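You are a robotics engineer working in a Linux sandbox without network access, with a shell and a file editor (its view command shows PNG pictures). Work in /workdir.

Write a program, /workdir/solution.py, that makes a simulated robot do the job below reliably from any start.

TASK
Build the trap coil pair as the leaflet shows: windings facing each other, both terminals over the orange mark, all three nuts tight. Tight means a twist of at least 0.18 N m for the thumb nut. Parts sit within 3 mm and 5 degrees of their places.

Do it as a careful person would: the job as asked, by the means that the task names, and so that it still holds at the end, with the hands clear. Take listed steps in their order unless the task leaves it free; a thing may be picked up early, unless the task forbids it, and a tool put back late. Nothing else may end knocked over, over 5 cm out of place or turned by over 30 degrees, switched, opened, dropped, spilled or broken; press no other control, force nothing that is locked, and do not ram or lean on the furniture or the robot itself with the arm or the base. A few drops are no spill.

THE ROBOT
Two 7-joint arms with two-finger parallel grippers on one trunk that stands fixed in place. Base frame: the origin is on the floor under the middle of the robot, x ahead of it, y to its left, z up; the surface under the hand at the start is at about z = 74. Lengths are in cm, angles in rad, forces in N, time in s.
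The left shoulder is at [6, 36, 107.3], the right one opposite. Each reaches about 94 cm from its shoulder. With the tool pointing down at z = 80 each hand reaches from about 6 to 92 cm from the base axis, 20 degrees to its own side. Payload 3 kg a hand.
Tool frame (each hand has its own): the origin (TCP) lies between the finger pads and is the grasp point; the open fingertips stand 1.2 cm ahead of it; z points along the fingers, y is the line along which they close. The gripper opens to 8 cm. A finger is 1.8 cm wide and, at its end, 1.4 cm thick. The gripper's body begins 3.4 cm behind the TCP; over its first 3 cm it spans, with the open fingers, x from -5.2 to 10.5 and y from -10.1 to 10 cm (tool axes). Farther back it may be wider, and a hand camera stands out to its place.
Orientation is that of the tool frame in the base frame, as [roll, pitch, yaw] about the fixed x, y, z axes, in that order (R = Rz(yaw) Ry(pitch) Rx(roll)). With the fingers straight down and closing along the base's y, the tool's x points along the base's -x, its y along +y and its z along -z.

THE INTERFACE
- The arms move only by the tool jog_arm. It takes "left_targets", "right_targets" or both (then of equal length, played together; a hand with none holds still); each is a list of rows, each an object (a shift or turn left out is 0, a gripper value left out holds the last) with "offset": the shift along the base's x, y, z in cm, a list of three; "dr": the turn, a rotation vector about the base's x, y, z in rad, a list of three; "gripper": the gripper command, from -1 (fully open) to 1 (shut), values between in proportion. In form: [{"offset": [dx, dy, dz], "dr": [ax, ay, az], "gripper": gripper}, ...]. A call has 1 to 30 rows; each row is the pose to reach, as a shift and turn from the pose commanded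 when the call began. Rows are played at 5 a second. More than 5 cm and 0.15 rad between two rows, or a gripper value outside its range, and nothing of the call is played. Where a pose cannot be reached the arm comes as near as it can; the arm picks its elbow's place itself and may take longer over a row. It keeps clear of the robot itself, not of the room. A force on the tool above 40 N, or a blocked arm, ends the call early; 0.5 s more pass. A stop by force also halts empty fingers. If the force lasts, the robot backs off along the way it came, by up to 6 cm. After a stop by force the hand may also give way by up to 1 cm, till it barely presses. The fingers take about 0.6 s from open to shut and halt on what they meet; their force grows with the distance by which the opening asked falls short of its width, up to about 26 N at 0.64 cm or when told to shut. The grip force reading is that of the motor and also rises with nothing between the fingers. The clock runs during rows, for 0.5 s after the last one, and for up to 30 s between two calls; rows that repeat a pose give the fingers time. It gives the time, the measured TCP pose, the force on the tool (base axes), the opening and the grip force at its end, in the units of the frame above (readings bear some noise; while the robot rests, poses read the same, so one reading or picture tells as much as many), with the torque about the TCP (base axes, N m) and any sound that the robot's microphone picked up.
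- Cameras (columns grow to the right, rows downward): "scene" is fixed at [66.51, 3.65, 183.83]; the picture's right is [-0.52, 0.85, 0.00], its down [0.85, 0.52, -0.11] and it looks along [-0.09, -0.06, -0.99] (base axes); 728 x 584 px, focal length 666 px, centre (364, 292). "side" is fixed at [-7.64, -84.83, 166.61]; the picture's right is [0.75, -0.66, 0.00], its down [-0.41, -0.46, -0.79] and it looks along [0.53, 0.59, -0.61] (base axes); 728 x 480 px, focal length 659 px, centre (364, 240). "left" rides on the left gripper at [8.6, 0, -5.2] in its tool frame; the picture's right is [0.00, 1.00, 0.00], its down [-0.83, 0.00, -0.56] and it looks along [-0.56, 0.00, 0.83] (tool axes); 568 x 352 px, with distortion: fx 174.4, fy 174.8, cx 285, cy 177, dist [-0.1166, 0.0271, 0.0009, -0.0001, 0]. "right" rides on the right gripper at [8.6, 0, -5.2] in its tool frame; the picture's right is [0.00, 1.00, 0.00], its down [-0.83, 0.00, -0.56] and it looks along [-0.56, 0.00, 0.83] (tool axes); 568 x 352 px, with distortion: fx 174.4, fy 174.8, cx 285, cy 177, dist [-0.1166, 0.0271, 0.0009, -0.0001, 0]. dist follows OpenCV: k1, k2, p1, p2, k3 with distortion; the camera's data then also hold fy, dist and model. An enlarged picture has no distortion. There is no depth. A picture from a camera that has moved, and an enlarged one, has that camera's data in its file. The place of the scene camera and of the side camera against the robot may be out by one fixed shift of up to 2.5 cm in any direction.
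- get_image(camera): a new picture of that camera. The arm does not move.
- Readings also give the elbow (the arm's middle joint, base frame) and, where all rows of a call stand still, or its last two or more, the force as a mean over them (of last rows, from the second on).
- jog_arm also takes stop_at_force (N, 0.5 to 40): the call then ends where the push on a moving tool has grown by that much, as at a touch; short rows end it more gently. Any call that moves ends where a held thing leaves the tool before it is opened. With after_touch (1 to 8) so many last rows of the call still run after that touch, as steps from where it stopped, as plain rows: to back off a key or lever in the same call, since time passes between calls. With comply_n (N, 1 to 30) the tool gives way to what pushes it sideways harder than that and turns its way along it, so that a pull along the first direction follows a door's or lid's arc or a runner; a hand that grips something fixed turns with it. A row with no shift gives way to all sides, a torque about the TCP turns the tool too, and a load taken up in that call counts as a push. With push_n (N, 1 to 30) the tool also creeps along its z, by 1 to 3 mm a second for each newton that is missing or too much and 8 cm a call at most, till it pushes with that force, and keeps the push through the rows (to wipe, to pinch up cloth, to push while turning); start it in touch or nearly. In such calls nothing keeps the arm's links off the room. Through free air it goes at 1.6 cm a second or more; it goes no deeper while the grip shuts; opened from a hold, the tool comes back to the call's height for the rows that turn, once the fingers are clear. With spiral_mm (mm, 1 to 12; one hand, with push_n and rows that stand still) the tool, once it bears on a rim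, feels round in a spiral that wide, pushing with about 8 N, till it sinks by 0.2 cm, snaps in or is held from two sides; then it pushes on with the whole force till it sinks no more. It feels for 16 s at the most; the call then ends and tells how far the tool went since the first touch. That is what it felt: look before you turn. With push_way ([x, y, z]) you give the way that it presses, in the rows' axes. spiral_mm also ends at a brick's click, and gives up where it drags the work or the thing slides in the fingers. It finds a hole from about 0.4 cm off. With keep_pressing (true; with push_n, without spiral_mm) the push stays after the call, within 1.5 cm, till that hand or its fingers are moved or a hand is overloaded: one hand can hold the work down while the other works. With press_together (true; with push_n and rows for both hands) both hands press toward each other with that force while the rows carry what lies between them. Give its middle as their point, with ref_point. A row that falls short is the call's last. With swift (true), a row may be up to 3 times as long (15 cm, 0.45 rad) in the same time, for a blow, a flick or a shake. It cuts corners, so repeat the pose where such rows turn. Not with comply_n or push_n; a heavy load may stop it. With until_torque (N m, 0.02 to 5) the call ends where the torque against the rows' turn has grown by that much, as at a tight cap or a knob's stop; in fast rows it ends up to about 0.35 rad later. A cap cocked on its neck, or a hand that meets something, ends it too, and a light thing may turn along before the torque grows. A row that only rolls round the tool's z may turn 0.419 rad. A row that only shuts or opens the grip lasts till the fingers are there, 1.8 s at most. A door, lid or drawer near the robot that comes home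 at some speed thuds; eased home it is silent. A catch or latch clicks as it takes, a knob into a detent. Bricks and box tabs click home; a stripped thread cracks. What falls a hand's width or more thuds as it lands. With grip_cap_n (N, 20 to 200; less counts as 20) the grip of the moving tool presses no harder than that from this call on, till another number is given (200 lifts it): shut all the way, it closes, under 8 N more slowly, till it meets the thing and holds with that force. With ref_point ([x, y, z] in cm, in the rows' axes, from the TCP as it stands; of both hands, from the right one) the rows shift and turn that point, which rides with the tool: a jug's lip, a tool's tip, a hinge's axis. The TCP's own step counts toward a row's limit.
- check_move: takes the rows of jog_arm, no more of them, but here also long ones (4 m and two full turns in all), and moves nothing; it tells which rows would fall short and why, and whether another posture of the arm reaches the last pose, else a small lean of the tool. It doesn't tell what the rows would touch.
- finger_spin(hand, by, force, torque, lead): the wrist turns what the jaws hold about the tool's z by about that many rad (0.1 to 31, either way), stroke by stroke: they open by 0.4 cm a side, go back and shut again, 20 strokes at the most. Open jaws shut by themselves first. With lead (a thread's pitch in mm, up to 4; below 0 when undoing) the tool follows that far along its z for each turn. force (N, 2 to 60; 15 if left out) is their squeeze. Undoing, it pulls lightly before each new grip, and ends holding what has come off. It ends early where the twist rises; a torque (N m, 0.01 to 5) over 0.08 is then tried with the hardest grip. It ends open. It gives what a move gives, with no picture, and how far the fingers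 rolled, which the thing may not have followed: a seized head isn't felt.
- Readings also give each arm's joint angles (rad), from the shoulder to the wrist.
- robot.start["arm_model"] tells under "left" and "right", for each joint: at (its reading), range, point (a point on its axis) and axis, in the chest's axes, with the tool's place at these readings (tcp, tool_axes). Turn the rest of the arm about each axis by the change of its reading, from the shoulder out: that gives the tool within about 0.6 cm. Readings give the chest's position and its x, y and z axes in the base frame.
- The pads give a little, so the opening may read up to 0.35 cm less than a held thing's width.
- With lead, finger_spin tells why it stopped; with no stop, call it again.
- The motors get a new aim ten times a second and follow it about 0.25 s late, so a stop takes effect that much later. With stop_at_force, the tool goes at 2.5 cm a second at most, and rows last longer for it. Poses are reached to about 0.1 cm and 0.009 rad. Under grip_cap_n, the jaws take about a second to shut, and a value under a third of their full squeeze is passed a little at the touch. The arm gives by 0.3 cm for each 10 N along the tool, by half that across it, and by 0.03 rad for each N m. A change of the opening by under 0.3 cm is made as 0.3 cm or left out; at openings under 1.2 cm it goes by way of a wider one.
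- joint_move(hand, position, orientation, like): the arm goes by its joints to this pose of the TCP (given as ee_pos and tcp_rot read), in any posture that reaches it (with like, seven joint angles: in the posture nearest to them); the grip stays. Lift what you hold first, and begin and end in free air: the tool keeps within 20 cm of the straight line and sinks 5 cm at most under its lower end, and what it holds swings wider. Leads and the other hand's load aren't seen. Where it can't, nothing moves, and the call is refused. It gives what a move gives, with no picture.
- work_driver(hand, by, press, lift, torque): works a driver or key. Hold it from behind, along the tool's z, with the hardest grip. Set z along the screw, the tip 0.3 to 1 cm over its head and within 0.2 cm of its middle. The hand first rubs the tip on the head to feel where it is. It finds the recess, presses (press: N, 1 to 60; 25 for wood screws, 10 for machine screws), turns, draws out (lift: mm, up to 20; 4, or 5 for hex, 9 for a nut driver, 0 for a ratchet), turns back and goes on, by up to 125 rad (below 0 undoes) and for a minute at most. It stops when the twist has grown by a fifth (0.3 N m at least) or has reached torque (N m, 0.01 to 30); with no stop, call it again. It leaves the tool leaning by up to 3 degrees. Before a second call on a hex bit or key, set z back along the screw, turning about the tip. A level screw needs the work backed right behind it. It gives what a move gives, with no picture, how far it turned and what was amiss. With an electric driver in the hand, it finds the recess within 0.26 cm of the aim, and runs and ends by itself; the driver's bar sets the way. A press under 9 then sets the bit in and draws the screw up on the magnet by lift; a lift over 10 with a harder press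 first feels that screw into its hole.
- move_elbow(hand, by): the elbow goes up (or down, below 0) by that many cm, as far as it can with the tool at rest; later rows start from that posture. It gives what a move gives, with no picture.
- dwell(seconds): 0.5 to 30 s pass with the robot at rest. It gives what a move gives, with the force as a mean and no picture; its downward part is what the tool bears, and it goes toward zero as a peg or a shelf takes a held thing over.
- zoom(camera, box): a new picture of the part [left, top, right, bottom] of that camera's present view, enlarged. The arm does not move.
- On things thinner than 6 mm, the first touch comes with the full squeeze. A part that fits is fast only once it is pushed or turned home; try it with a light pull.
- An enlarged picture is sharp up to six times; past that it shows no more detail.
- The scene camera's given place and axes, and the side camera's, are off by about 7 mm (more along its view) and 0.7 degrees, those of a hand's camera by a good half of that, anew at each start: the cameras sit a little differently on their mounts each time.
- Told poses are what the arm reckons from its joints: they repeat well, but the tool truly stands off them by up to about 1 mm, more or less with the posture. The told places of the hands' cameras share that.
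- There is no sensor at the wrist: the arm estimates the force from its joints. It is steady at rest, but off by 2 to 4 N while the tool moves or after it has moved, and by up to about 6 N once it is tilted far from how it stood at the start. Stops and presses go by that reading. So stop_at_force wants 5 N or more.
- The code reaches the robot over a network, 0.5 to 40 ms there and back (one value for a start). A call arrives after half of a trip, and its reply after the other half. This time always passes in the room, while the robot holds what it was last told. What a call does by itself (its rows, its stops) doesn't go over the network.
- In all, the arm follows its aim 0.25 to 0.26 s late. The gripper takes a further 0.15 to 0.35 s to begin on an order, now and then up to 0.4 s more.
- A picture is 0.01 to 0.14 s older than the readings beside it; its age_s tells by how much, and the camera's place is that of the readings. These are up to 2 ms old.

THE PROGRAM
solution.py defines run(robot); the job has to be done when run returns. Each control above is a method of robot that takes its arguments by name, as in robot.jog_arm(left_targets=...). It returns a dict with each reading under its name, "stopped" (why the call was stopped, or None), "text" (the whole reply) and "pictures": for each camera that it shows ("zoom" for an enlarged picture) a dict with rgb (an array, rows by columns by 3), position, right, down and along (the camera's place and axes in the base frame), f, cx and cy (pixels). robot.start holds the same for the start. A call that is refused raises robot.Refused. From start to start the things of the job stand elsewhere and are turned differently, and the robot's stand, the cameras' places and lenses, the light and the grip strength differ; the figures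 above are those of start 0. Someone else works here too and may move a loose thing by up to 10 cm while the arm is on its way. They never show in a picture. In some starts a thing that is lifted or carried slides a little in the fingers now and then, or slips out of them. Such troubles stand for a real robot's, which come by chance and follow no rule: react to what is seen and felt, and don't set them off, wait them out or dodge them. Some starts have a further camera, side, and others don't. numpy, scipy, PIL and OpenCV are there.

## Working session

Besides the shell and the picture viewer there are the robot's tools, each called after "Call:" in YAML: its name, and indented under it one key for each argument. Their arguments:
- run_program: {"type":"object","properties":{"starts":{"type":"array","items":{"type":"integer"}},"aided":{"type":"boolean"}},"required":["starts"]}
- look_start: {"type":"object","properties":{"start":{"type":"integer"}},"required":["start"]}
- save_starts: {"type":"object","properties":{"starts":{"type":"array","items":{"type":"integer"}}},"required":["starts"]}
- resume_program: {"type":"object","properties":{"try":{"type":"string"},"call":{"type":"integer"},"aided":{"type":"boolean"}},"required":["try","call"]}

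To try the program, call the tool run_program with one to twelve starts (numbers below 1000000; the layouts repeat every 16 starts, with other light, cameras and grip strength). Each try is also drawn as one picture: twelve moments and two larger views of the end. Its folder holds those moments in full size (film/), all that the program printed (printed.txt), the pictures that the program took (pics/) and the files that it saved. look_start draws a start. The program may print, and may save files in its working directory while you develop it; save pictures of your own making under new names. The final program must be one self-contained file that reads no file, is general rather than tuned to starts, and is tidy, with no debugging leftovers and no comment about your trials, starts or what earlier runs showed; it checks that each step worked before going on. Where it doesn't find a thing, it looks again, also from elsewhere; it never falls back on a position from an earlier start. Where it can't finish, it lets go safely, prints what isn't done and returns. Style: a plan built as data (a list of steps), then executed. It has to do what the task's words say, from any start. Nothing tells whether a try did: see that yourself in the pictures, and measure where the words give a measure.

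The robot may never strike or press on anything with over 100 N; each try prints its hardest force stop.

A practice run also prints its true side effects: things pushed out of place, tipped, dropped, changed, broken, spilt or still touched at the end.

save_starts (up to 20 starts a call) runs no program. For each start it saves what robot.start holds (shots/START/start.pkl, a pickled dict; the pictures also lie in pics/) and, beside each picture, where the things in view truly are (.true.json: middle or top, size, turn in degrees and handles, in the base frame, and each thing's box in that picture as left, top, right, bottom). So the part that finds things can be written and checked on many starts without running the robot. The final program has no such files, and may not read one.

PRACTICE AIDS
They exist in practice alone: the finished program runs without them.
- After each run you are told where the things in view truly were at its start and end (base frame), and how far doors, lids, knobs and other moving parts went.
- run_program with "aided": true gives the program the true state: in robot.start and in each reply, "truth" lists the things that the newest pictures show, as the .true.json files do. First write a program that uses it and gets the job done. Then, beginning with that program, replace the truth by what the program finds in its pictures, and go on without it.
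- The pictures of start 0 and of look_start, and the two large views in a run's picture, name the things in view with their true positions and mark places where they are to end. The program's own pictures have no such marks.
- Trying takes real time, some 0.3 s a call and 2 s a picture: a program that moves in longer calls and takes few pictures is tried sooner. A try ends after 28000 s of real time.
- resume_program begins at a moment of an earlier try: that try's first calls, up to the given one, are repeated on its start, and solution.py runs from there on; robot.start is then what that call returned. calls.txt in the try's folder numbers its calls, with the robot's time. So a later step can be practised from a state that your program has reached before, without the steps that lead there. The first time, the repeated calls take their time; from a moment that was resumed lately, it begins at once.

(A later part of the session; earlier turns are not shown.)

```bash
cd /workdir && cat parts/60_job.py parts/70_plan.py
```

```text
# ---------------------------------------------------------------- looking

FOUND, STILL_THERE = 0.47, 0.36  # least merit of a fit: of a new find, and of a thing where it is expected
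CLEAR = 0.55  # with a poorer fit than this, a part may be lying askew
TIGHT, TIGHT_ENOUGH = 0.3, 0.23  # twist on a nut, in N m: as first asked, and the least where the fingers slip
PITCH = 1.0  # of a nut's thread, in mm
STROKES = (200 * DEG, 80 * DEG)  # of the wrist; the short one is for where room is lacking


class Job:
    def __init__(self, robot):
        self.robot, self.bench = robot, Bench()
        self.arms = [Arm(robot, side) for side in ("left", "right")]
        self.cameras = {arm: Camera(robot, arm.side, arm) for arm in self.arms}
        self.scene = Camera(robot, "scene")
        self.before = None  # the last scene view in which everything was accounted for
        self.anchors = {}  # kind of coil: its pose as a hand's camera measured it

    def travel(self, arm, goal):
        """Go over everything to the level above a goal."""
        if self.bench.corner is None:
            return arm.move(goal)
        other = [(HAND, other.tool) for other in self.arms if other is not arm]
        for T in route(arm, goal, Obstacles(self.bench.bodies() + other)):
            arm.move(T, step=2.5 if arm.hold else ROW_SHIFT)

    def park(self):
        for arm in self.arms:
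            if apart(arm.tool, arm.home) > 2:
                self.travel(arm, arm.home)
            arm.straighten()

    def lookouts(self):
        """The scene camera with both hands out of its way, then each hand's camera from above the bench."""
        self.park()
        yield self.scene
        for (x, y), arm in itertools.product(((45, 12), (58, 20), (52, -4)), self.arms):
            self.travel(arm, tool_pose((x, y * arm.sign, TABLE + 27, 0, 0, np.pi)))
            yield self.cameras[arm]
            self.park()

    def survey(self, kinds=KINDS, needed=KINDS):
        """Bring the list of things up to date; what has gone from its place is looked for."""
        bench = self.bench
        for camera in self.lookouts():
            view = camera.view()
            if bench.corner is None:
                bench.corner = view.bench_corner()
            if bench.corner is None:
                continue
            if camera is self.scene:
                self.review(view, kinds)
            else:
                for kind in kinds:
                    self.search(camera, view, kind)
            if not any(bench.missing(kind) for kind in kinds):
                return self.park()
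        lacking = [kind.name for kind in kinds if kind in needed and not bench.of(kind)]
        if lacking:
            raise Trouble("cannot find: " + ", ".join(lacking))

    def review(self, view, kinds):
        """Go through a view of the scene camera for things that have stayed, moved or fallen."""
        bench = self.bench
        unseen = [thing for thing in bench.things if not self.confirm(view, thing)]
        bench.things = [thing for thing in bench.things if thing not in unseen]
        for kind in kinds:
            self.search(self.scene, view, kind)
        for kind in kinds:
            if bench.missing(kind) and kind.pinches and self.before:
                self.search_fallen(view, kind)
        for thing in unseen:  # what has fallen may merely hide it
            if (bench.missing(thing.kind) and not bench.knows(thing.kind, thing.pose, view.eye)
                    and self.confirm(view, thing)):
                bench.things.append(thing)
        if not any(bench.missing(kind) for kind in KINDS):
            self.before = view
        for arm in self.arms:
            arm.level = bench.level()

    def confirm(self, view, thing):
        """Whether the scene camera shows a thing where it was, or has no sight of that place."""
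        others = self.bench.bodies(thing)
        if thing.doubted or view.share_shown(*thing.body, others) < 0.15:
            return not thing.doubted
        span = (0.6, 0.6, 0, 0, 0, 0.04 * thing.shows_yaw)
        fit = view.fit(*thing.body, span, others)
        if merit(fit) < FOUND + 0.1:
            fit = self.scene.view(*thing.body).fit(*thing.body, span, others)
        if merit(fit) < (STILL_THERE if thing.kind is BASE_KIND else FOUND):
            return False
        thing.pose = fit.pose
        return True

    def search(self, camera, view, kind):
        """Add the missing things of a kind that this camera shows."""
        bench = self.bench
        if not bench.missing(kind):
            return
        shape = bench.assembly() if kind is BASE_KIND else kind.shape
        for T, play in self.guesses(view, kind, shape, view.uncovered(bench.bodies())):
            others = bench.bodies()
            if view.share_shown(shape, T, others) < (0.1 if kind.sign else 0.45):
                continue
            fit = camera.view(shape, T, 2.5).fit(shape, T, (1.3, 1.3, 0, 0, 0, play * DEG), others, count=6,
                                                 loose=(0, 0, 2 * (shape.radius > 5), 0, 0, 0))
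            if merit(fit) > FOUND:
                ray = apply(fit.pose, shape.middle) - view.eye
                found = shift(*ray * (T[2, 3] - fit.pose[2, 3]) / ray[2]) @ fit.pose
                if bench.has_room(shape, found):
                    bench.things.append(Thing(kind, found, shape))
                if not bench.missing(kind):
                    return

    def search_fallen(self, view, kind):
        """Add a missing part that lies askew or on top of other things, where the scene has changed."""
        bench, shape = self.bench, kind.shape
        free = np.maximum(view.uncovered(bench.bodies()), view.changed(self.before))
        fits = [self.scene.view(shape, T, 3.0).fit_askew(shape, T, (1.6, 1.6, 0, 0, 0, play * DEG))
                for T, play in self.guesses(view, kind, shape, free)]
        fits = [fit for fit in fits if merit(fit) > FOUND and not bench.knows(kind, fit.pose, view.eye)]
        if fits:
            bench.things.append(Thing(kind, max(fits, key=merit).pose, shape, askew=True))

    def guesses(self, view, kind, shape, free):
        """Poses at which a thing of this kind may be, each with the play of its yaw."""
        bench = self.bench
        if kind is SPACER_KIND:
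            for stand, x in itertools.product(bench.of(STAND_KIND), PEGS):
                yield stand.pose @ shift(x, 0, STAND_TOP), 0
        xs, ys = bench.corner[0, 3] + np.arange(1, 53, 0.3), bench.corner[1, 3] + np.arange(1, 78, 0.3)
        for rest in kind.rests:
            poses = [turn(z=yaw * DEG) @ rest.pose for yaw in rest.yaws]
            for T in view.spots(kind.sign or shape, poses, xs, ys, free, kind.count + 3):
                yield T, rest.play

    def measure(self, arm, thing, span=1.3, rivals=()):
        """Fix a thing's pose with a hand's camera; `rivals` are other poses that it may turn out to have."""
        view = self.cameras[arm].view(*thing.body, span + 0.7 + thing.askew)
        others, poses = self.bench.bodies(thing) + arm.load(), [(thing.pose, 0.1 * thing.shows_yaw), *rivals]
        fit = max((view.fit(thing.shape, T, (span, span, 0, 0, 0, play), others) for T, play in poses), key=merit)
        if thing.kind.pinches and (thing.askew or merit(fit) < CLEAR):
            free = max((view.fit_askew(thing.shape, T, (span, span, 1.5 * span, 0, 0, play))
                        for T, play in poses), key=merit)
            if merit(free) > max(FOUND, 0 if thing.askew else merit(fit) + 0.12):
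                fit, thing.askew = free, True
        if merit(fit) < STILL_THERE:
            thing.doubted = True
            raise Trouble(f"the {thing.kind.name} is not where it was")
        tipped = between(fit.pose[:3, 2], thing.pose[:3, 2])
        thing.relocate(fit.pose)
        if tipped > 0.25:
            raise Trouble(f"the {thing.kind.name} lies otherwise than it seemed")

    def calibrate(self, side):
        """Find how a hand's camera truly sits, by rolling the hand above the nearer coil."""
        self.survey(COILS)
        arm = next(arm for arm in self.arms if arm.side == side)
        camera = self.cameras[arm]
        coil = max((self.bench.of(kind)[0] for kind in COILS), key=lambda thing: arm.sign * thing.pose[1, 3])
        yaw, views, poses = arm.middle_yaw(coil.pose @ DOWN), [], []
        for roll, height, span in ((0, 15, 5), (-90, 15, 2.5), (-90, 9.5, 2.5), (90, 9.5, 2.5), (90, 15, 2.5)):
            T = tool_pose((*coil.pose[:2, 3], TABLE + height, 0, 0, yaw + roll * DEG))
            if views:
                arm.move(T)
            else:
                self.travel(arm, T)
            view = camera.view(*coil.body, span)
            fit = view.fit(coil.shape, poses[0] if poses else coil.pose, (span, span, 0, 0, 0, 0.1),
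                           loose=(0, 0, 1.5, 0, 0, 0), count=6)
            if fit is not NO_FIT:
                fit = max(fit, view.fit(coil.shape, fit.pose, (1, 1, 1.2, 0, 0, 0.05), loose=0.02), key=merit)
            if merit(fit) < STILL_THERE:
                raise Trouble(f"the {coil.kind.name} is not where it was")
            views.append(view)
            poses.append(fit.pose)
            coil.pose = on_bench(poses[0])
        mount, coil.pose = fit_mount(views, poses, coil.shape)
        if min(merit(view.judge(*coil.body)) for view in views) < STILL_THERE:
            raise Trouble(f"the {side} camera's pictures do not agree")
        camera.mount, self.anchors[coil.kind] = mount, coil.pose

    def align_scene(self):
        """Find how the scene camera truly sits, from where the hands' cameras put the two coils."""
        self.bench.things = []
        self.survey(COILS)
        seen, true = (np.array([complex(*T[:2, 3]) for T in poses]) for poses in (
            [self.bench.of(kind)[0].pose for kind in COILS], [self.anchors[kind] for kind in COILS]))
        factor = (true[1] - true[0]) / (seen[1] - seen[0])
        if abs(factor - 1) > 0.07:
            self.calibrate("left")
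            self.calibrate("right")
            raise Trouble("a coil was moved")
        told = self.scene.seat
        foot = true[0] + factor * (complex(*told[:2, 3]) - seen[0])
        eye = foot.real, foot.imag, TABLE + abs(factor) * (told[2, 3] - TABLE)
        self.scene.mount = inv(told) @ pose(eye, (0, 0, np.angle(factor))) @ pose(rotvec=rotvec(told))
        self.bench = Bench()

    # ------------------------------------------------------------ handling

    def check_grip(self, arm):
        """Take account of how the part has slid and tipped in the fingers; tells whether it was made out."""
        shape, T, coil = arm.hold.kind.shape, arm.tool @ arm.hold.pose, arm.hold.kind in COILS
        view = self.cameras[arm].view(shape, T, 1.2)
        frame = pose(arm.tool[:3, 3], (0, 0, np.arctan2(-arm.tool[0, 1], arm.tool[1, 1])))  # level, y across the jaws
        fit = view.fit(shape, T, (0, 0, 1.0, 0.2 * coil, 0.15, 0), frame=frame,
                       loose=(0.05, 0.05, 0, 0.02, 0, 0.02 * coil))
        fit = max(fit, view.judge(shape, T), key=lambda fit: fit.edges)
        if merit(fit) > STILL_THERE:
            arm.hold.pose = inv(arm.tool) @ fit.pose
        return merit(fit) > STILL_THERE

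    def approach(self, move):
        """Go down round a part, measuring it anew on the way, since it may have been moved."""
        arm, part, opening = move.arm, move.part, move.hold.width + 1.5
        grasp, name = inv(part.pose) @ move.grasp, part.kind.name
        arm.set_opening(opening)
        self.travel(arm, move.grasp)
        for span, rivals, height, step in ((1.3, part.look_alikes(), 2.8, 1.0), (0.8, (), 0.0, 0.3)):
            self.measure(arm, part, span, rivals)
            T = part.pose @ grasp
            if np.isinf(pick_site(self.bench, part).cost(arm, T, opening)):
                raise Trouble(f"there is no room to take the {name}")
            arm.move(raised(T, arm.tool[2, 3] - T[2, 3]))
            if arm.feel_down(T[2, 3] + height, 12, step):
                raise Trouble(f"the {arm.side} hand touched something on its way to the {name}")
        arm.settle(T)
        return grasp

    def pick(self, move):
        arm, part, kind, coil = move.arm, move.part, move.part.kind, move.part.kind in COILS
        grasp = self.approach(move)
        arm.set_opening(0)
        if abs(arm.opening - move.hold.width) > 0.35:
            raise Trouble(f"the {arm.side} hand did not get hold of the {kind.name}")
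        if coil:
            self.measure(arm, part, 0.4)
        held = inv(arm.tool) @ part.pose @ grasp @ move.hold.pose
        if not coil:
            held[1, 3] = move.hold.pose[1, 3]  # the fingers have centred it
        arm.hold = Hold(kind, held, move.hold.width)
        self.bench.things.remove(part)
        arm.move(raised(arm.tool, 2.5), step=0.7)

    def aim(self, arm, target):
        """The best place of a target for the held part."""
        place = target.best(arm, arm.hold)[1]
        if place is None:
            raise Trouble(f"the {arm.hold.kind.name} cannot be put in its place as it is held")
        return place

    def look_past_load(self, arm):
        """Shift the hand, if need be, until its camera sees enough of the base beside what it holds."""
        base, view, options = self.bench.base, self.cameras[arm].view(), []
        obstacles = Obstacles(self.bench.bodies())
        for x, y in itertools.product((0, -4, -8), (0, 5, -5)):
            step = shift(*arm.tool[:2, :2] @ (x, y))
            T = step @ arm.tool
            if np.isfinite(arm.strain(T)) and leg_gap(arm, arm.tool, T, obstacles) > 0.8:
                shown = view.share_shown(base.shape, inv(step) @ base.pose, arm.load())
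                options.append((shown - 0.03 * np.hypot(x, y), T))
        if options:
            arm.move(max(options, key=lambda option: option[0])[1], step=2.5)

    def insert(self, arm, seat):
        """Bring the held part over its seat and lower it until it rests there."""
        bench, hold, kind = self.bench, arm.hold, arm.hold.kind
        place = inv(bench.base.pose) @ self.aim(arm, seat_target(bench, kind, seat))
        self.travel(arm, bench.base.pose @ place @ inv(hold.pose))
        if kind in COILS:
            self.look_past_load(arm)
        self.measure(arm, bench.base)
        if not self.check_grip(arm):
            raise Trouble(f"the {kind.name} does not sit right in the {arm.side} hand")
        goal = bench.base.pose @ place @ inv(hold.pose)
        if np.isinf(Site(bench, bench.base).cost(arm, goal, hold.width + 1.1)):
            raise Trouble(f"the hand has no room at the place of the {kind.name}")
        self.travel(arm, goal)
        entry = kind.entry - seat[2, 3]
        if arm.feel_down(goal[2, 3] + entry + 0.6, 10, step=1.0):
            raise Trouble(f"the {kind.name} touched something above its place")
        arm.settle(raised(goal, entry + 0.6), hold.pose[:3, 3])
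        self.work_down(arm, bench.base.pose @ place, entry)

    def work_down(self, arm, place, entry):
        """Lower the held part to its place; it meets its guide `entry` above that."""
        hold, force, options, stuck = arm.hold, 7, {}, 0

        def short():
            return (arm.tool @ hold.pose)[2, 3] - place[2, 3]

        while stuck < 5:
            before = short()
            arm.feel_down(arm.tool[2, 3] - before - 0.7, force, **options)
            if short() < -0.55 and not arm.stopped:
                raise Trouble(f"the {hold.kind.name} finds nothing to rest on")
            if short() < 0.35 or self.check_grip(arm) and short() < 0.35:
                return
            stuck = stuck + 1 if short() > before - 0.2 else 0
            if stuck in (1, 3) and short() > entry - 0.5:
                arm.jog([{}] * 3, push_n=7, spiral_mm=4, push_way=[0, 0, -1])
            force, options = (12 + 2 * stuck, {"comply_n": 4}) if short() < entry - 0.5 else (10, {})
        raise Trouble(f"the {hold.kind.name} does not go down")

    def release(self, arm):
        """Let go of the held part and take the hand up from it."""
        width, arm.hold = arm.hold.width, None
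        arm.set_opening(width + 1.1)
        arm.move(raised(arm.tool, 2.0), step=0.7)
        arm.move(at_level(arm, raised(arm.tool, 3.0)), step=1.5)

    def put_down(self, arm, target):
        """Set the held part on the mat."""
        goal = self.aim(arm, target) @ inv(arm.hold.pose)
        self.travel(arm, goal)
        if not arm.feel_down(goal[2, 3] + 1.0, 10, step=1.0):
            arm.feel_down(goal[2, 3] - 0.3, 6, step=0.2)
        self.release(arm)

    def rearrange(self, parts, seat):
        """Move a part that no hand can bring straight to its seat to where and how it is better to take."""
        kind = parts[0].kind
        for (k, rest), part in itertools.product(enumerate(kind.rests), parts):
            bench = self.bench.without(part)
            onward = bench_target(bench, kind, kind.rests[k - 1]) if k else seat_target(bench, kind, seat)
            target = bench_target(bench, kind, rest, lambda place: best_move(
                bench, self.arms, Thing(kind, place, kind.shape), onward).cost)
            move = best_move(self.bench, self.arms, part, target)
            if move.arm:
                self.pick(move)
                return self.put_down(move.arm, target)
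        raise Trouble(f"neither hand can take the {kind.name}")

    def next_move(self, kind, seat):
        """A move to the seat for one of the parts of a kind, the far ones first, since they fit fewer seats."""
        bench = self.bench
        for _ in range(4):
            self.survey(needed=[LEAFLET_KIND, BASE_KIND, kind])
            parts = sorted(bench.of(kind), key=lambda part: -np.hypot(*part.pose[:2, 3]))
            parts = [part for part in parts if bench.base in bench.touching(part)] or parts
            for part in parts:
                move = best_move(bench, self.arms, part, seat_target(bench.without(part), kind, seat))
                if move.arm:
                    return move
            self.rearrange(parts, seat)
        raise Trouble(f"no hand can bring the {kind.name} to its place")

    def hover(self, point):
        """Bring a free hand above a point to turn a nut there; returns the arm, its first pose and its stroke."""
        site, options = Site(self.bench, self.bench.base), []
        for arm, stroke, middle in itertools.product(self.arms, STROKES, np.array([0, -35, 35, -90, 90]) * DEG):
            yaw = arm.middle_yaw(pose(point) @ DOWN) + middle
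            sweep = [tool_pose((*point, 0, 0, yaw + roll)) for roll in np.linspace(stroke / 2, -stroke / 2, 11)]
            cost = max(arm.strain(T) + site.cost(arm, T, 4.0) for T in sweep) + 15 / stroke
            options.append((cost, arm, sweep[0], sweep[-1], stroke))
        for cost, arm, first, last, stroke in sorted(options, key=lambda option: option[0]):
            if np.isfinite(cost) and arm.reaches(at_level(arm, first), first, last):
                arm.set_opening(4.0)
                self.travel(arm, first)
                return arm, first, stroke
        raise Trouble("neither hand has room to turn the nut")

    def height_over_seat(self, arm, name, kind, seat):
        """How far above its seat the hand's camera shows a part to be; None where it does not show it."""
        base, camera, rest = self.bench.base, self.cameras[arm], self.bench.assembly(but=name)
        fit = camera.view(*base.body, 1.0).fit(rest, base.pose, (0.6, 0.6, 0, 0, 0, 0.05),
                                               [(kind.shape, base.pose @ seat)])
        if merit(fit) > STILL_THERE:
            base.pose = fit.pose
        T = raised(base.pose @ seat, 0.3)
        fit = camera.view(kind.shape, T, 1.5).fit(kind.shape, T, (0, 0, 0.9, 0, 0, 0), [(rest, base.pose)],
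                                                  loose=(0.03, 0.03, 0, 0.01, 0.01, 0))
        return (inv(base.pose @ seat) @ fit.pose)[2, 3] if merit(fit) > STILL_THERE else None

    def spin(self, arm, T, height, stroke, twist):
        """Turn a nut down by `height`, to where T grips it, and somewhat on; tells whether it bore the twist."""
        arm.move(at_level(arm, raised(T, height)))
        if arm.feel_down(T[2, 3] + height, 12, step=0.6):
            raise Trouble(f"the {arm.side} hand touched something on its way to the nut")
        drop, borne = PITCH / 10 * stroke / (2 * np.pi), False
        for left in np.arange(height, -2 * drop, -drop):
            arm.move(raised(T, max(0.0, left)))
            arm.settle(raised(T, max(0.0, left)))
            arm.read(self.robot.finger_spin(hand=arm.side, by=stroke, force=60, torque=twist, lead=PITCH))
            borne |= "rose to the torque" in arm.stopped
        arm.move(raised(arm.tool, 4.0), step=1.0)
        self.travel(arm, T)
        return borne

    # ------------------------------------------------------------ steps

    def mount(self, name, kind, seat):
        """Bring a part of this kind to a seat, given in the base's frame."""
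        bench, move = self.bench, self.next_move(kind, seat)
        self.pick(move)
        self.insert(move.arm, seat)
        self.release(move.arm)
        height = self.height_over_seat(move.arm, name, kind, seat)
        if height is None or height > 0.25:
            bench.things.append(Thing(kind, raised(bench.base.pose @ seat, height or 0), kind.shape))
            raise Trouble(f"{name} is not down in its place")
        bench.seat(name, kind, seat)

    def tighten(self, name):
        """Run a nut down its stud and tighten it."""
        bench = self.bench
        self.survey(needed=[LEAFLET_KIND, BASE_KIND])
        home = shift(*bench.seated[name][1][:2, 3], STACK_TOP)
        arm, T, stroke = self.hover(apply(bench.base.pose @ home, (0, 0, 1.4)))
        grasp, twist, borne = inv(bench.base.pose) @ T, TIGHT, False
        for _ in range(7):
            height = self.height_over_seat(arm, name, NUT_KIND, home)
            if height is None:
                raise Trouble(f"{name} is not on its stud")
            bench.seat(name, NUT_KIND, raised(home, height))
            if height < 0.15:
                if borne:
                    return bench.seat(name, NUT_KIND, home)
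                twist = max(TIGHT_ENOUGH, twist - 0.03)
            borne = self.spin(arm, bench.base.pose @ grasp, max(0.0, height), stroke, twist)
        raise Trouble(f"{name} does not come tight on the coil")

    def make_safe(self):
        """Put down what is held and take the hands up, open."""
        for arm in self.arms:
            if arm.hold:
                kind, (body,) = arm.hold.kind, arm.load()
                arm.move(at_level(arm, arm.tool, arm.hold), step=0.7)
                targets = [bench_target(self.bench, kind, rest) for rest in kind.rests + [Rest(body[1])]]
                self.put_down(arm, next((target for target in targets if target.best(arm, arm.hold)[0] < np.inf),
                                        targets[0]))
            elif lowest(arm.bodies(arm.tool)) < arm.level - 1:
                if arm.squeeze > 5:
                    arm.set_opening(arm.opening + 1.1)
                arm.move(at_level(arm, arm.tool), step=1.0)


# ---------------------------------------------------------------- the plan

NUT_START = STUD_TOP - 1.0  # a nut slides this far down before its thread takes
ATTEMPTS = 7

Step = namedtuple("Step", "title action arguments")


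def mount_step(name, kind, x=0.0, y=0.0, z=0.0):
    return Step(f"put on {name}", Job.mount, (name, kind, shift(x, y, z)))


PLAN = [
    Step("calibrate the left camera", Job.calibrate, ("left",)),
    Step("calibrate the right camera", Job.calibrate, ("right",)),
    Step("align the scene camera", Job.align_scene, ()),
    mount_step("the lower coil", LOWER_COIL, z=PLATE_TOP),
    mount_step("the cell", CELL_KIND, z=POCKET_FLOOR),
    *(mount_step(f"spacer {k}", SPACER_KIND, *stud, PLATE_TOP + FLANGE) for k, stud in enumerate(STUDS, 1)),
    mount_step("the upper coil", UPPER_COIL, z=STACK_TOP - COIL_HEIGHT),
    *(mount_step(f"nut {k}", NUT_KIND, *stud, NUT_START) for k, stud in enumerate(STUDS, 1)),
    *(Step(f"tighten nut {k}", Job.tighten, (f"nut {k}",)) for k in (1, 2, 3)),
    Step("take the hands away", Job.park, ()),
]


def attempt(title, action, *arguments):
    try:
        action(*arguments)
    except (Trouble, arguments[0].robot.Refused) as trouble:
        print(f"{title}: {trouble}")
        return False
    return True


def carry_out(job, step):
    for _ in range(ATTEMPTS):
        if attempt(step.title, step.action, job, *step.arguments):
            return True
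        any(attempt("making safe", Job.make_safe, job) for _ in range(3))
    return False


def run(robot):
    job = Job(robot)
    for done, step in enumerate(PLAN):
        if not carry_out(job, step):
            attempt("taking the hands away", Job.park, job)
            print("Not done: " + "; ".join(step.title for step in PLAN[done:]))
            return
    print("The coil pair is built.")
```

```bash
cd /workdir && cat dev/build.sh dev/hook.py dev/gremlin.py dev/lg.sh && ls dev runs
```

```text
#!/bin/bash
# build.sh [final | python line appended to the dev build]
cd /workdir
cat parts/*.py > solution.py
if [ "$1" != final ]; then cat dev/hook.py >> solution.py; echo "$1" >> solution.py; fi
python -c "import solution" && rm -rf __pycache__


# ======== dev only
import os, pickle, time, traceback, sys, warnings
warnings.simplefilter('ignore')
np.set_printoptions(precision=2, suppress=True, linewidth=200)
_L = {'n': 0, 'clock': 0.0, 'truth': None, 'f': None}
def log(*a):
    if _L['f'] is None: _L['f'] = open('log.txt', 'w')
    print(f"[{_L['clock']:.0f}]", *a, file=_L['f'], flush=True)
def desc(T): return None if T is None else f"{T[:3,3]} {Rotation.from_matrix(T[:3,:3]).as_euler('xyz',degrees=True).round(1)}"
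def _name(shape):
    for k in KINDS:
        if k.shape is shape: return k.name.replace(' ', '_')
    return 'assembly'
def _overlay(view, shape, T, others):
    im = view.rgb.copy()
    if T is None: return im
    p, w = view.contour(shape, T, others, 5)
    if not len(p): return im
    W = apply(T, p); slack = max(1, .04 * view.pixels_per_cm(apply(T, shape.middle)))
    n, o, s = view.edge_offsets(W, w @ T[:3, :3].T, slack + .5)
    for q, ok in zip(view.project(W), (s > 0) & (abs(o) < slack)):
        cv2.circle(im, tuple(np.round(q * 16).astype(int).tolist()), 10, (0, 255, 255) if ok else (255, 0, 0), -1, cv2.LINE_AA, 4)
    return im
def _logged(fn, mark):
    def g(self, shape, T, span, *a, **kw):
        if _L.get('inner'): return fn(self, shape, T, span, *a, **kw)
        others = a[0] if a else ()
        _L['inner'] = True
        try: t = time.process_time(); f = fn(self, shape, T, span, *a, **kw)
        finally: _L['inner'] = False
        who = sys._getframe(1).f_code.co_name
        if who.startswith('<'): who = sys._getframe(2).f_code.co_name
        if who == 'confirm' and merit(f) > FOUND + .1: return f
        _L['n'] += 1; tag = f"{_L['n']:03d}_{who}{mark}_{_name(shape)}"
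        cv2.imwrite(f'dbg_{tag}.jpg', _overlay(self, shape, f.pose if f.pose is not None else T, others)[..., ::-1])
        d = '' if f.pose is None else f"d{f.pose[:3,3]-T[:3,3]} r{np.degrees(rotvec(f.pose@inv(T))).round(1)}"
        if mark and f.pose is not None: d = f"mid {apply(f.pose, shape.middle)} tilt {np.degrees(between(f.pose[:3,2], UP)):.0f} {_near(apply(f.pose, shape.middle))}"
        log(' fit', tag, desc(f.pose), d, f'e{f.edges:.2f} c{f.colour:.2f} s{f.seen:.2f} m{merit(f):.2f} {time.process_time()-t:.1f}s')
        if SAVE:
            pickle.dump(dict(pic=self.pic, told=self.told, mount=inv(self.told) @ self.camera, mat=self.mat, tool=self.blockers[0][1] if self.blockers else None, opening=self.opening,
                         name=_name(shape), seated=[(k.name, S) for k, S in _L['job'].bench.seated.values()], T=T, span=span, kw=kw, fit=tuple(f), truth=self.truth,
                         others=[(_name(s) if s is not FIXTURES else 'fixtures', P) for s, P in (others or _L['job'].bench.bodies() if mark else others)]), open(f'dbg_{tag}.pkl', 'wb'))
        return f
    return g
View.fit = _logged(View.fit, ''); View.fit_askew = _logged(View.fit_askew, '-askew')
_sf = Job.search_fallen
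def _sf2(self, view, kind):
    _L['n'] += 1; tag = f"{_L['n']:03d}_fallen_{_name(kind.shape)}"; log(' search_fallen', tag, _nuts({'lower coil': 'trap', 'upper coil': 'trap'}.get(kind.name, kind.name)))
    cv2.imwrite(f'dbg_{tag}.jpg', np.hstack([view.rgb, (view.rgb * (0.25 + 0.75 * view.changed(self.before))[..., None]).astype(np.uint8)])[..., ::-1])
    pickle.dump(dict(pic=view.pic, before=self.before.pic, told=view.told, mount=inv(view.told) @ view.camera, mat=view.mat, tool=None, name=_name(kind.shape), truth=view.truth, corner=self.bench.corner,
                     seated=[(k.name, S) for k, S in self.bench.seated.values()], others=[(_name(s) if s is not FIXTURES else 'fixtures', P) for s, P in self.bench.bodies()]), open(f'dbg_{tag}.pkl', 'wb'))
    _sf(self, view, kind)
Job.search_fallen = _sf2
_vinit = View.__init__
def _vinit2(self, picture, *a): _vinit(self, picture, *a); self.pic = picture; self.truth = _L['truth']; self.opening = None
View.__init__ = _vinit2
_cview = Camera.view
def _cview2(self, *a, **k):
    v = _cview(self, *a, **k); v.opening = self.arm.opening if self.arm else None; return v
Camera.view = _cview2
class _Robot:
    def __init__(s, r): s._r = r; s.start = r.start; s.Refused = r.Refused
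    def __getattr__(s, name):
        def call(**kw):
            r = getattr(s._r, name)(**kw); _L['clock'] = r.get('clock', _L['clock']); _L['truth'] = r.get('truth')
            if name == 'check_move':
                _L['checks'] = _L.get('checks', 0) + 1
                if 'fall short' in r['text']: log('  veto', r['text'][:170].replace('\n', ' '))
            if name == 'joint_move': log('  joint_move', kw['hand'], r['stopped'], r[kw['hand'] + '_joint angles'])
            if name in ('jog_arm', 'finger_spin'):
                _L['text'] = r['text']
                h = kw.get('hand') or ('left' if 'left_targets' in kw else 'right'); rows = kw.get(h + '_targets', [])
                o = {k: v for k, v in kw.items() if not k.endswith('targets')}
                extra = [l for l in r['text'].split('\n') if not l.startswith(('clock', 'left', 'right', 'chest', 'stops so far', 'stopped')) and l.strip()]
                if o or r['stopped'] or extra or (rows and 'gripper' in rows[0]) or VERBOSE:
                    log('  ', h[0], len(rows), o or '', r[h + '_ee_pos'], r[h + '_tcp_rot'], 'F', r[h + '_ft_force'], 'Tz', r[h + '_ft_torque'][2], 'op', r[h + '_opening'], r[h + '_grasp_force'], (r['stopped'] or '')[:75].replace('the force on the tool changed by as much as was asked', 'TOUCH'), str(extra)[:300] if extra else '', r[h + '_joint angles'] if name == 'finger_spin' else '', _nuts() if name == 'finger_spin' else '')
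            return r
        return call
def _wrap(cls, name, show=None):
    f = getattr(cls, name)
    def g(self, *a, **k):
        log(name, show(self, *a) if show else ''); return f(self, *a, **k)
    setattr(cls, name, g)
_wrap(Job, 'pick', lambda s, m: f"{m.arm.side} {m.part.kind.name} {desc(m.part.pose)} tool {m.arm.coordinates(m.grasp)}")
for _n in ('insert', 'release', 'put_down', 'rearrange'): _wrap(Job, _n)
_cg = Job.check_grip
def _cg2(self, arm):
    hold = arm.hold; old = hold.pose; ok = _cg(self, arm); m = hold.kind.shape.middle
    log('  grip change', hold.kind.name, ok, apply(hold.pose, m) - apply(old, m), np.degrees(rotvec(hold.pose @ inv(old))).round(1), 'held', apply(arm.tool @ hold.pose, m), _near(apply(arm.tool @ hold.pose, m)))
    return ok
Job.check_grip = _cg2
def _near(p):
    c = [t for t in (_L['truth'] or []) if 'centre' in t]
    if not c: return ''
    t = min(c, key=lambda t: np.linalg.norm(t['centre'] - p)); return f"true {t['name']} {t['centre']} y{t.get('yaw')} t{t.get('tilt')}"
_of = Job.height_over_seat
def _of2(self, arm, name, kind, seat):
    o = _of(self, arm, name, kind, seat); log('  height', kind.name, o and round(o, 2), _nuts() if kind is NUT_KIND else ''); return o
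Job.height_over_seat = _of2
def _nuts(word='nut'): return ' '.join(f"{t['centre']}y{t.get('yaw')}t{t.get('tilt')}" for t in (_L['truth'] or []) if word in t['name'] and 'stand' not in t['name'] and 'centre' in t)
_gl = Arm.glide
def _gl2(self, T, step, **o):
    _gl(self, T, step, **o)
    if not self.stopped and (np.linalg.norm(self.tool[:3, 3] - T[:3, 3]) > 0.5 or turned_by(self.tool, T) > 0.04):
        log('  SHORT', self.coordinates(T), self.coordinates(self.tool), 'str %.1f' % self.stretch(T), [l for l in _L['text'].split('\n') if l.startswith(self.side + '_j') or not l.startswith(('clock', 'left', 'right', 'chest'))])
Arm.glide = _gl2
_rd = Arm.read
def _rd2(self, reply):
    hold = self.hold
    try: _rd(self, reply)
    except Trouble:
        log('SLIP', hold.kind.name, 'tool', self.coordinates(self.tool), 'since grip %.1f' % (_L['clock'] - _L.get('t0', 0)), 'from', _L.get('p0'), [f.name for f in traceback.extract_stack()[::-1][2:7]])
        _L['job'].robot.dwell(seconds=1.5); _L['job'].cameras[self].view(); log('SLIP now', _nuts({'lower coil': 'trap', 'upper coil': 'trap'}.get(hold.kind.name, hold.kind.name)))
        raise
    if self.hold is None: _L['t0'] = _L['clock']; _L['p0'] = self.tool[:3, 3]
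Arm.read = _rd2
_fm = fit_mount
def fit_mount(*a):
    m, T = _fm(*a); log('mount', m[:3, 3], np.degrees(rotvec(m)), desc(T)); return m, T
_bm = best_move
def best_move(*a):
    t = time.process_time(); m = _bm(*a)
    if a[2] in a[0].things: log(f'best_move {time.process_time()-t:.1f}s cost {m.cost:.1f} checks', _L.get('checks'))
    return m
_attempt = attempt
def attempt(title, action, *arguments):
    _L['job'] = arguments[0]; log('==', title)
    def act(*a):
        try: action(*a)
        except Exception as e: log('TROUBLE', repr(e), ' < '.join(f.name for f in traceback.extract_tb(e.__traceback__)[::-1][:5])); raise
    return _attempt(title, act, *arguments)
_run = run
def run(robot):
    _run(_Robot(robot)); log('end')
SAVE, VERBOSE = True, False

_ins = Job.insert
def _ins2(self, arm, seat):
    if 'rng' not in _L: _L['rng'] = np.random.default_rng(int(abs(self.robot.start['left_ee_pos'][0] * 1000 + self.robot.start['pictures']['scene']['rgb'].sum())) + SEED)
    rng, bench, hold = _L['rng'], self.bench, arm.hold; key = len(bench.seated)
    if _L.get('dropped') != key and rng.random() < CHANCE.get(hold.kind.name, 0):
        _L['dropped'] = key; mode = rng.choice(list(MODES), p=np.array(list(MODES.values())) / sum(MODES.values()))
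        mid = apply(arm.tool @ hold.pose, hold.kind.shape.middle); r = hold.kind.shape.radius
        loose = [t for t in bench.things if t.kind not in (BASE_KIND, LEAFLET_KIND)]
        for _ in range(30):
            if mode == 'near': p = mid[:2] + rng.uniform(-3, 3, 2)
            elif mode == 'thing': p = loose[rng.integers(len(loose))].pose[:2, 3] + rng.uniform(-.6, .6, 2) * r
            else: p = bench.base.pose[:2, 3] + rng.uniform(-1, 1, 2) * (7 + .5 * r)
            T = at_level(arm, shift(*(p - mid[:2])) @ arm.tool, hold)
            if np.isfinite(arm.strain(T)) and arm.reaches(T):
                self.travel(arm, T); arm.hold = None; arm.set_opening(hold.width + 1.2); self.robot.dwell(seconds=2); self.cameras[arm].view()
                log('DROP', hold.kind.name, mode, p, 'now', _nuts({'lower coil': 'trap', 'upper coil': 'trap'}.get(hold.kind.name, hold.kind.name)))
                raise Trouble('dropped on purpose')
    _ins(self, arm, seat)
Job.insert = _ins2
SEED, MODES = 0, dict(near=1, thing=1, base=1)
CHANCE = {'lower coil': .3, 'cell': .4, 'spacer': .4, 'upper coil': .5, 'nut': .6}
PLAN = PLAN[:12] + PLAN[-1:]; ATTEMPTS = 5
#!/bin/bash
# lg.sh RUN_FOLDER 'start pattern' [lines] : the log from a pattern on, without routine confirmations
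sed -n "/$2/,\$p" /workdir/runs/$1/log.txt | grep -v "_confirm_" | grep -vP "fit \d+_g_\S+ .* d\[\s*-?0\.\d?\d?\s+-?0\.\d?\d?\s+-?0\.\s*\].* m(0\.[5-9]|1)" | awk '/veto/{v++; if(v>3) next} !/veto/{v=0} {print}' | cut -c1-${4:-210} | head -${3:-40}
dev:
build.sh
dv.py
exp1.py
exp2.py
exp3.py
geo0.py
gremlin.py
hook.py
ins.py
last.py
lg.sh
lib0.py
mont.py
t1.py
t10.py
t11.py
t12.py
t13.py
t14.py
t15.py
t16.py
t17.py
t18.py
t2.py
t20.py
t21.py
t3.py
t4.py
t5.py
t6.py
t7.py
t8.py
t9.py

runs:
002_start0
003_start0
004_start0
005_start0
006_start0
007_start0
008_start1
008_start10
008_start19
008_start28
008_start5
008_start9
010_start0
010_start1
010_start12
011_start1
012_start0
012_start12
012_start2
012_start7
013_start0
013_start1
013_start11
013_start13
013_start2
013_start7
014_start7
015_start7
016_start0
016_start1
016_start11
016_start12
016_start13
016_start2
016_start5
016_start7
017_start0
017_start1
017_start13
017_start2
017_start3
017_start5
018_start36
018_start38
018_start39
018_start40
018_start41
018_start42
018_start43
018_start44
018_start46
018_start47
019_start41
019_start43
019_start46
019_start47
020_start0
020_start1
020_start10
020_start11
020_start2
020_start3
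020_start4
020_start5
020_start6
020_start7
020_start8
020_start9
```

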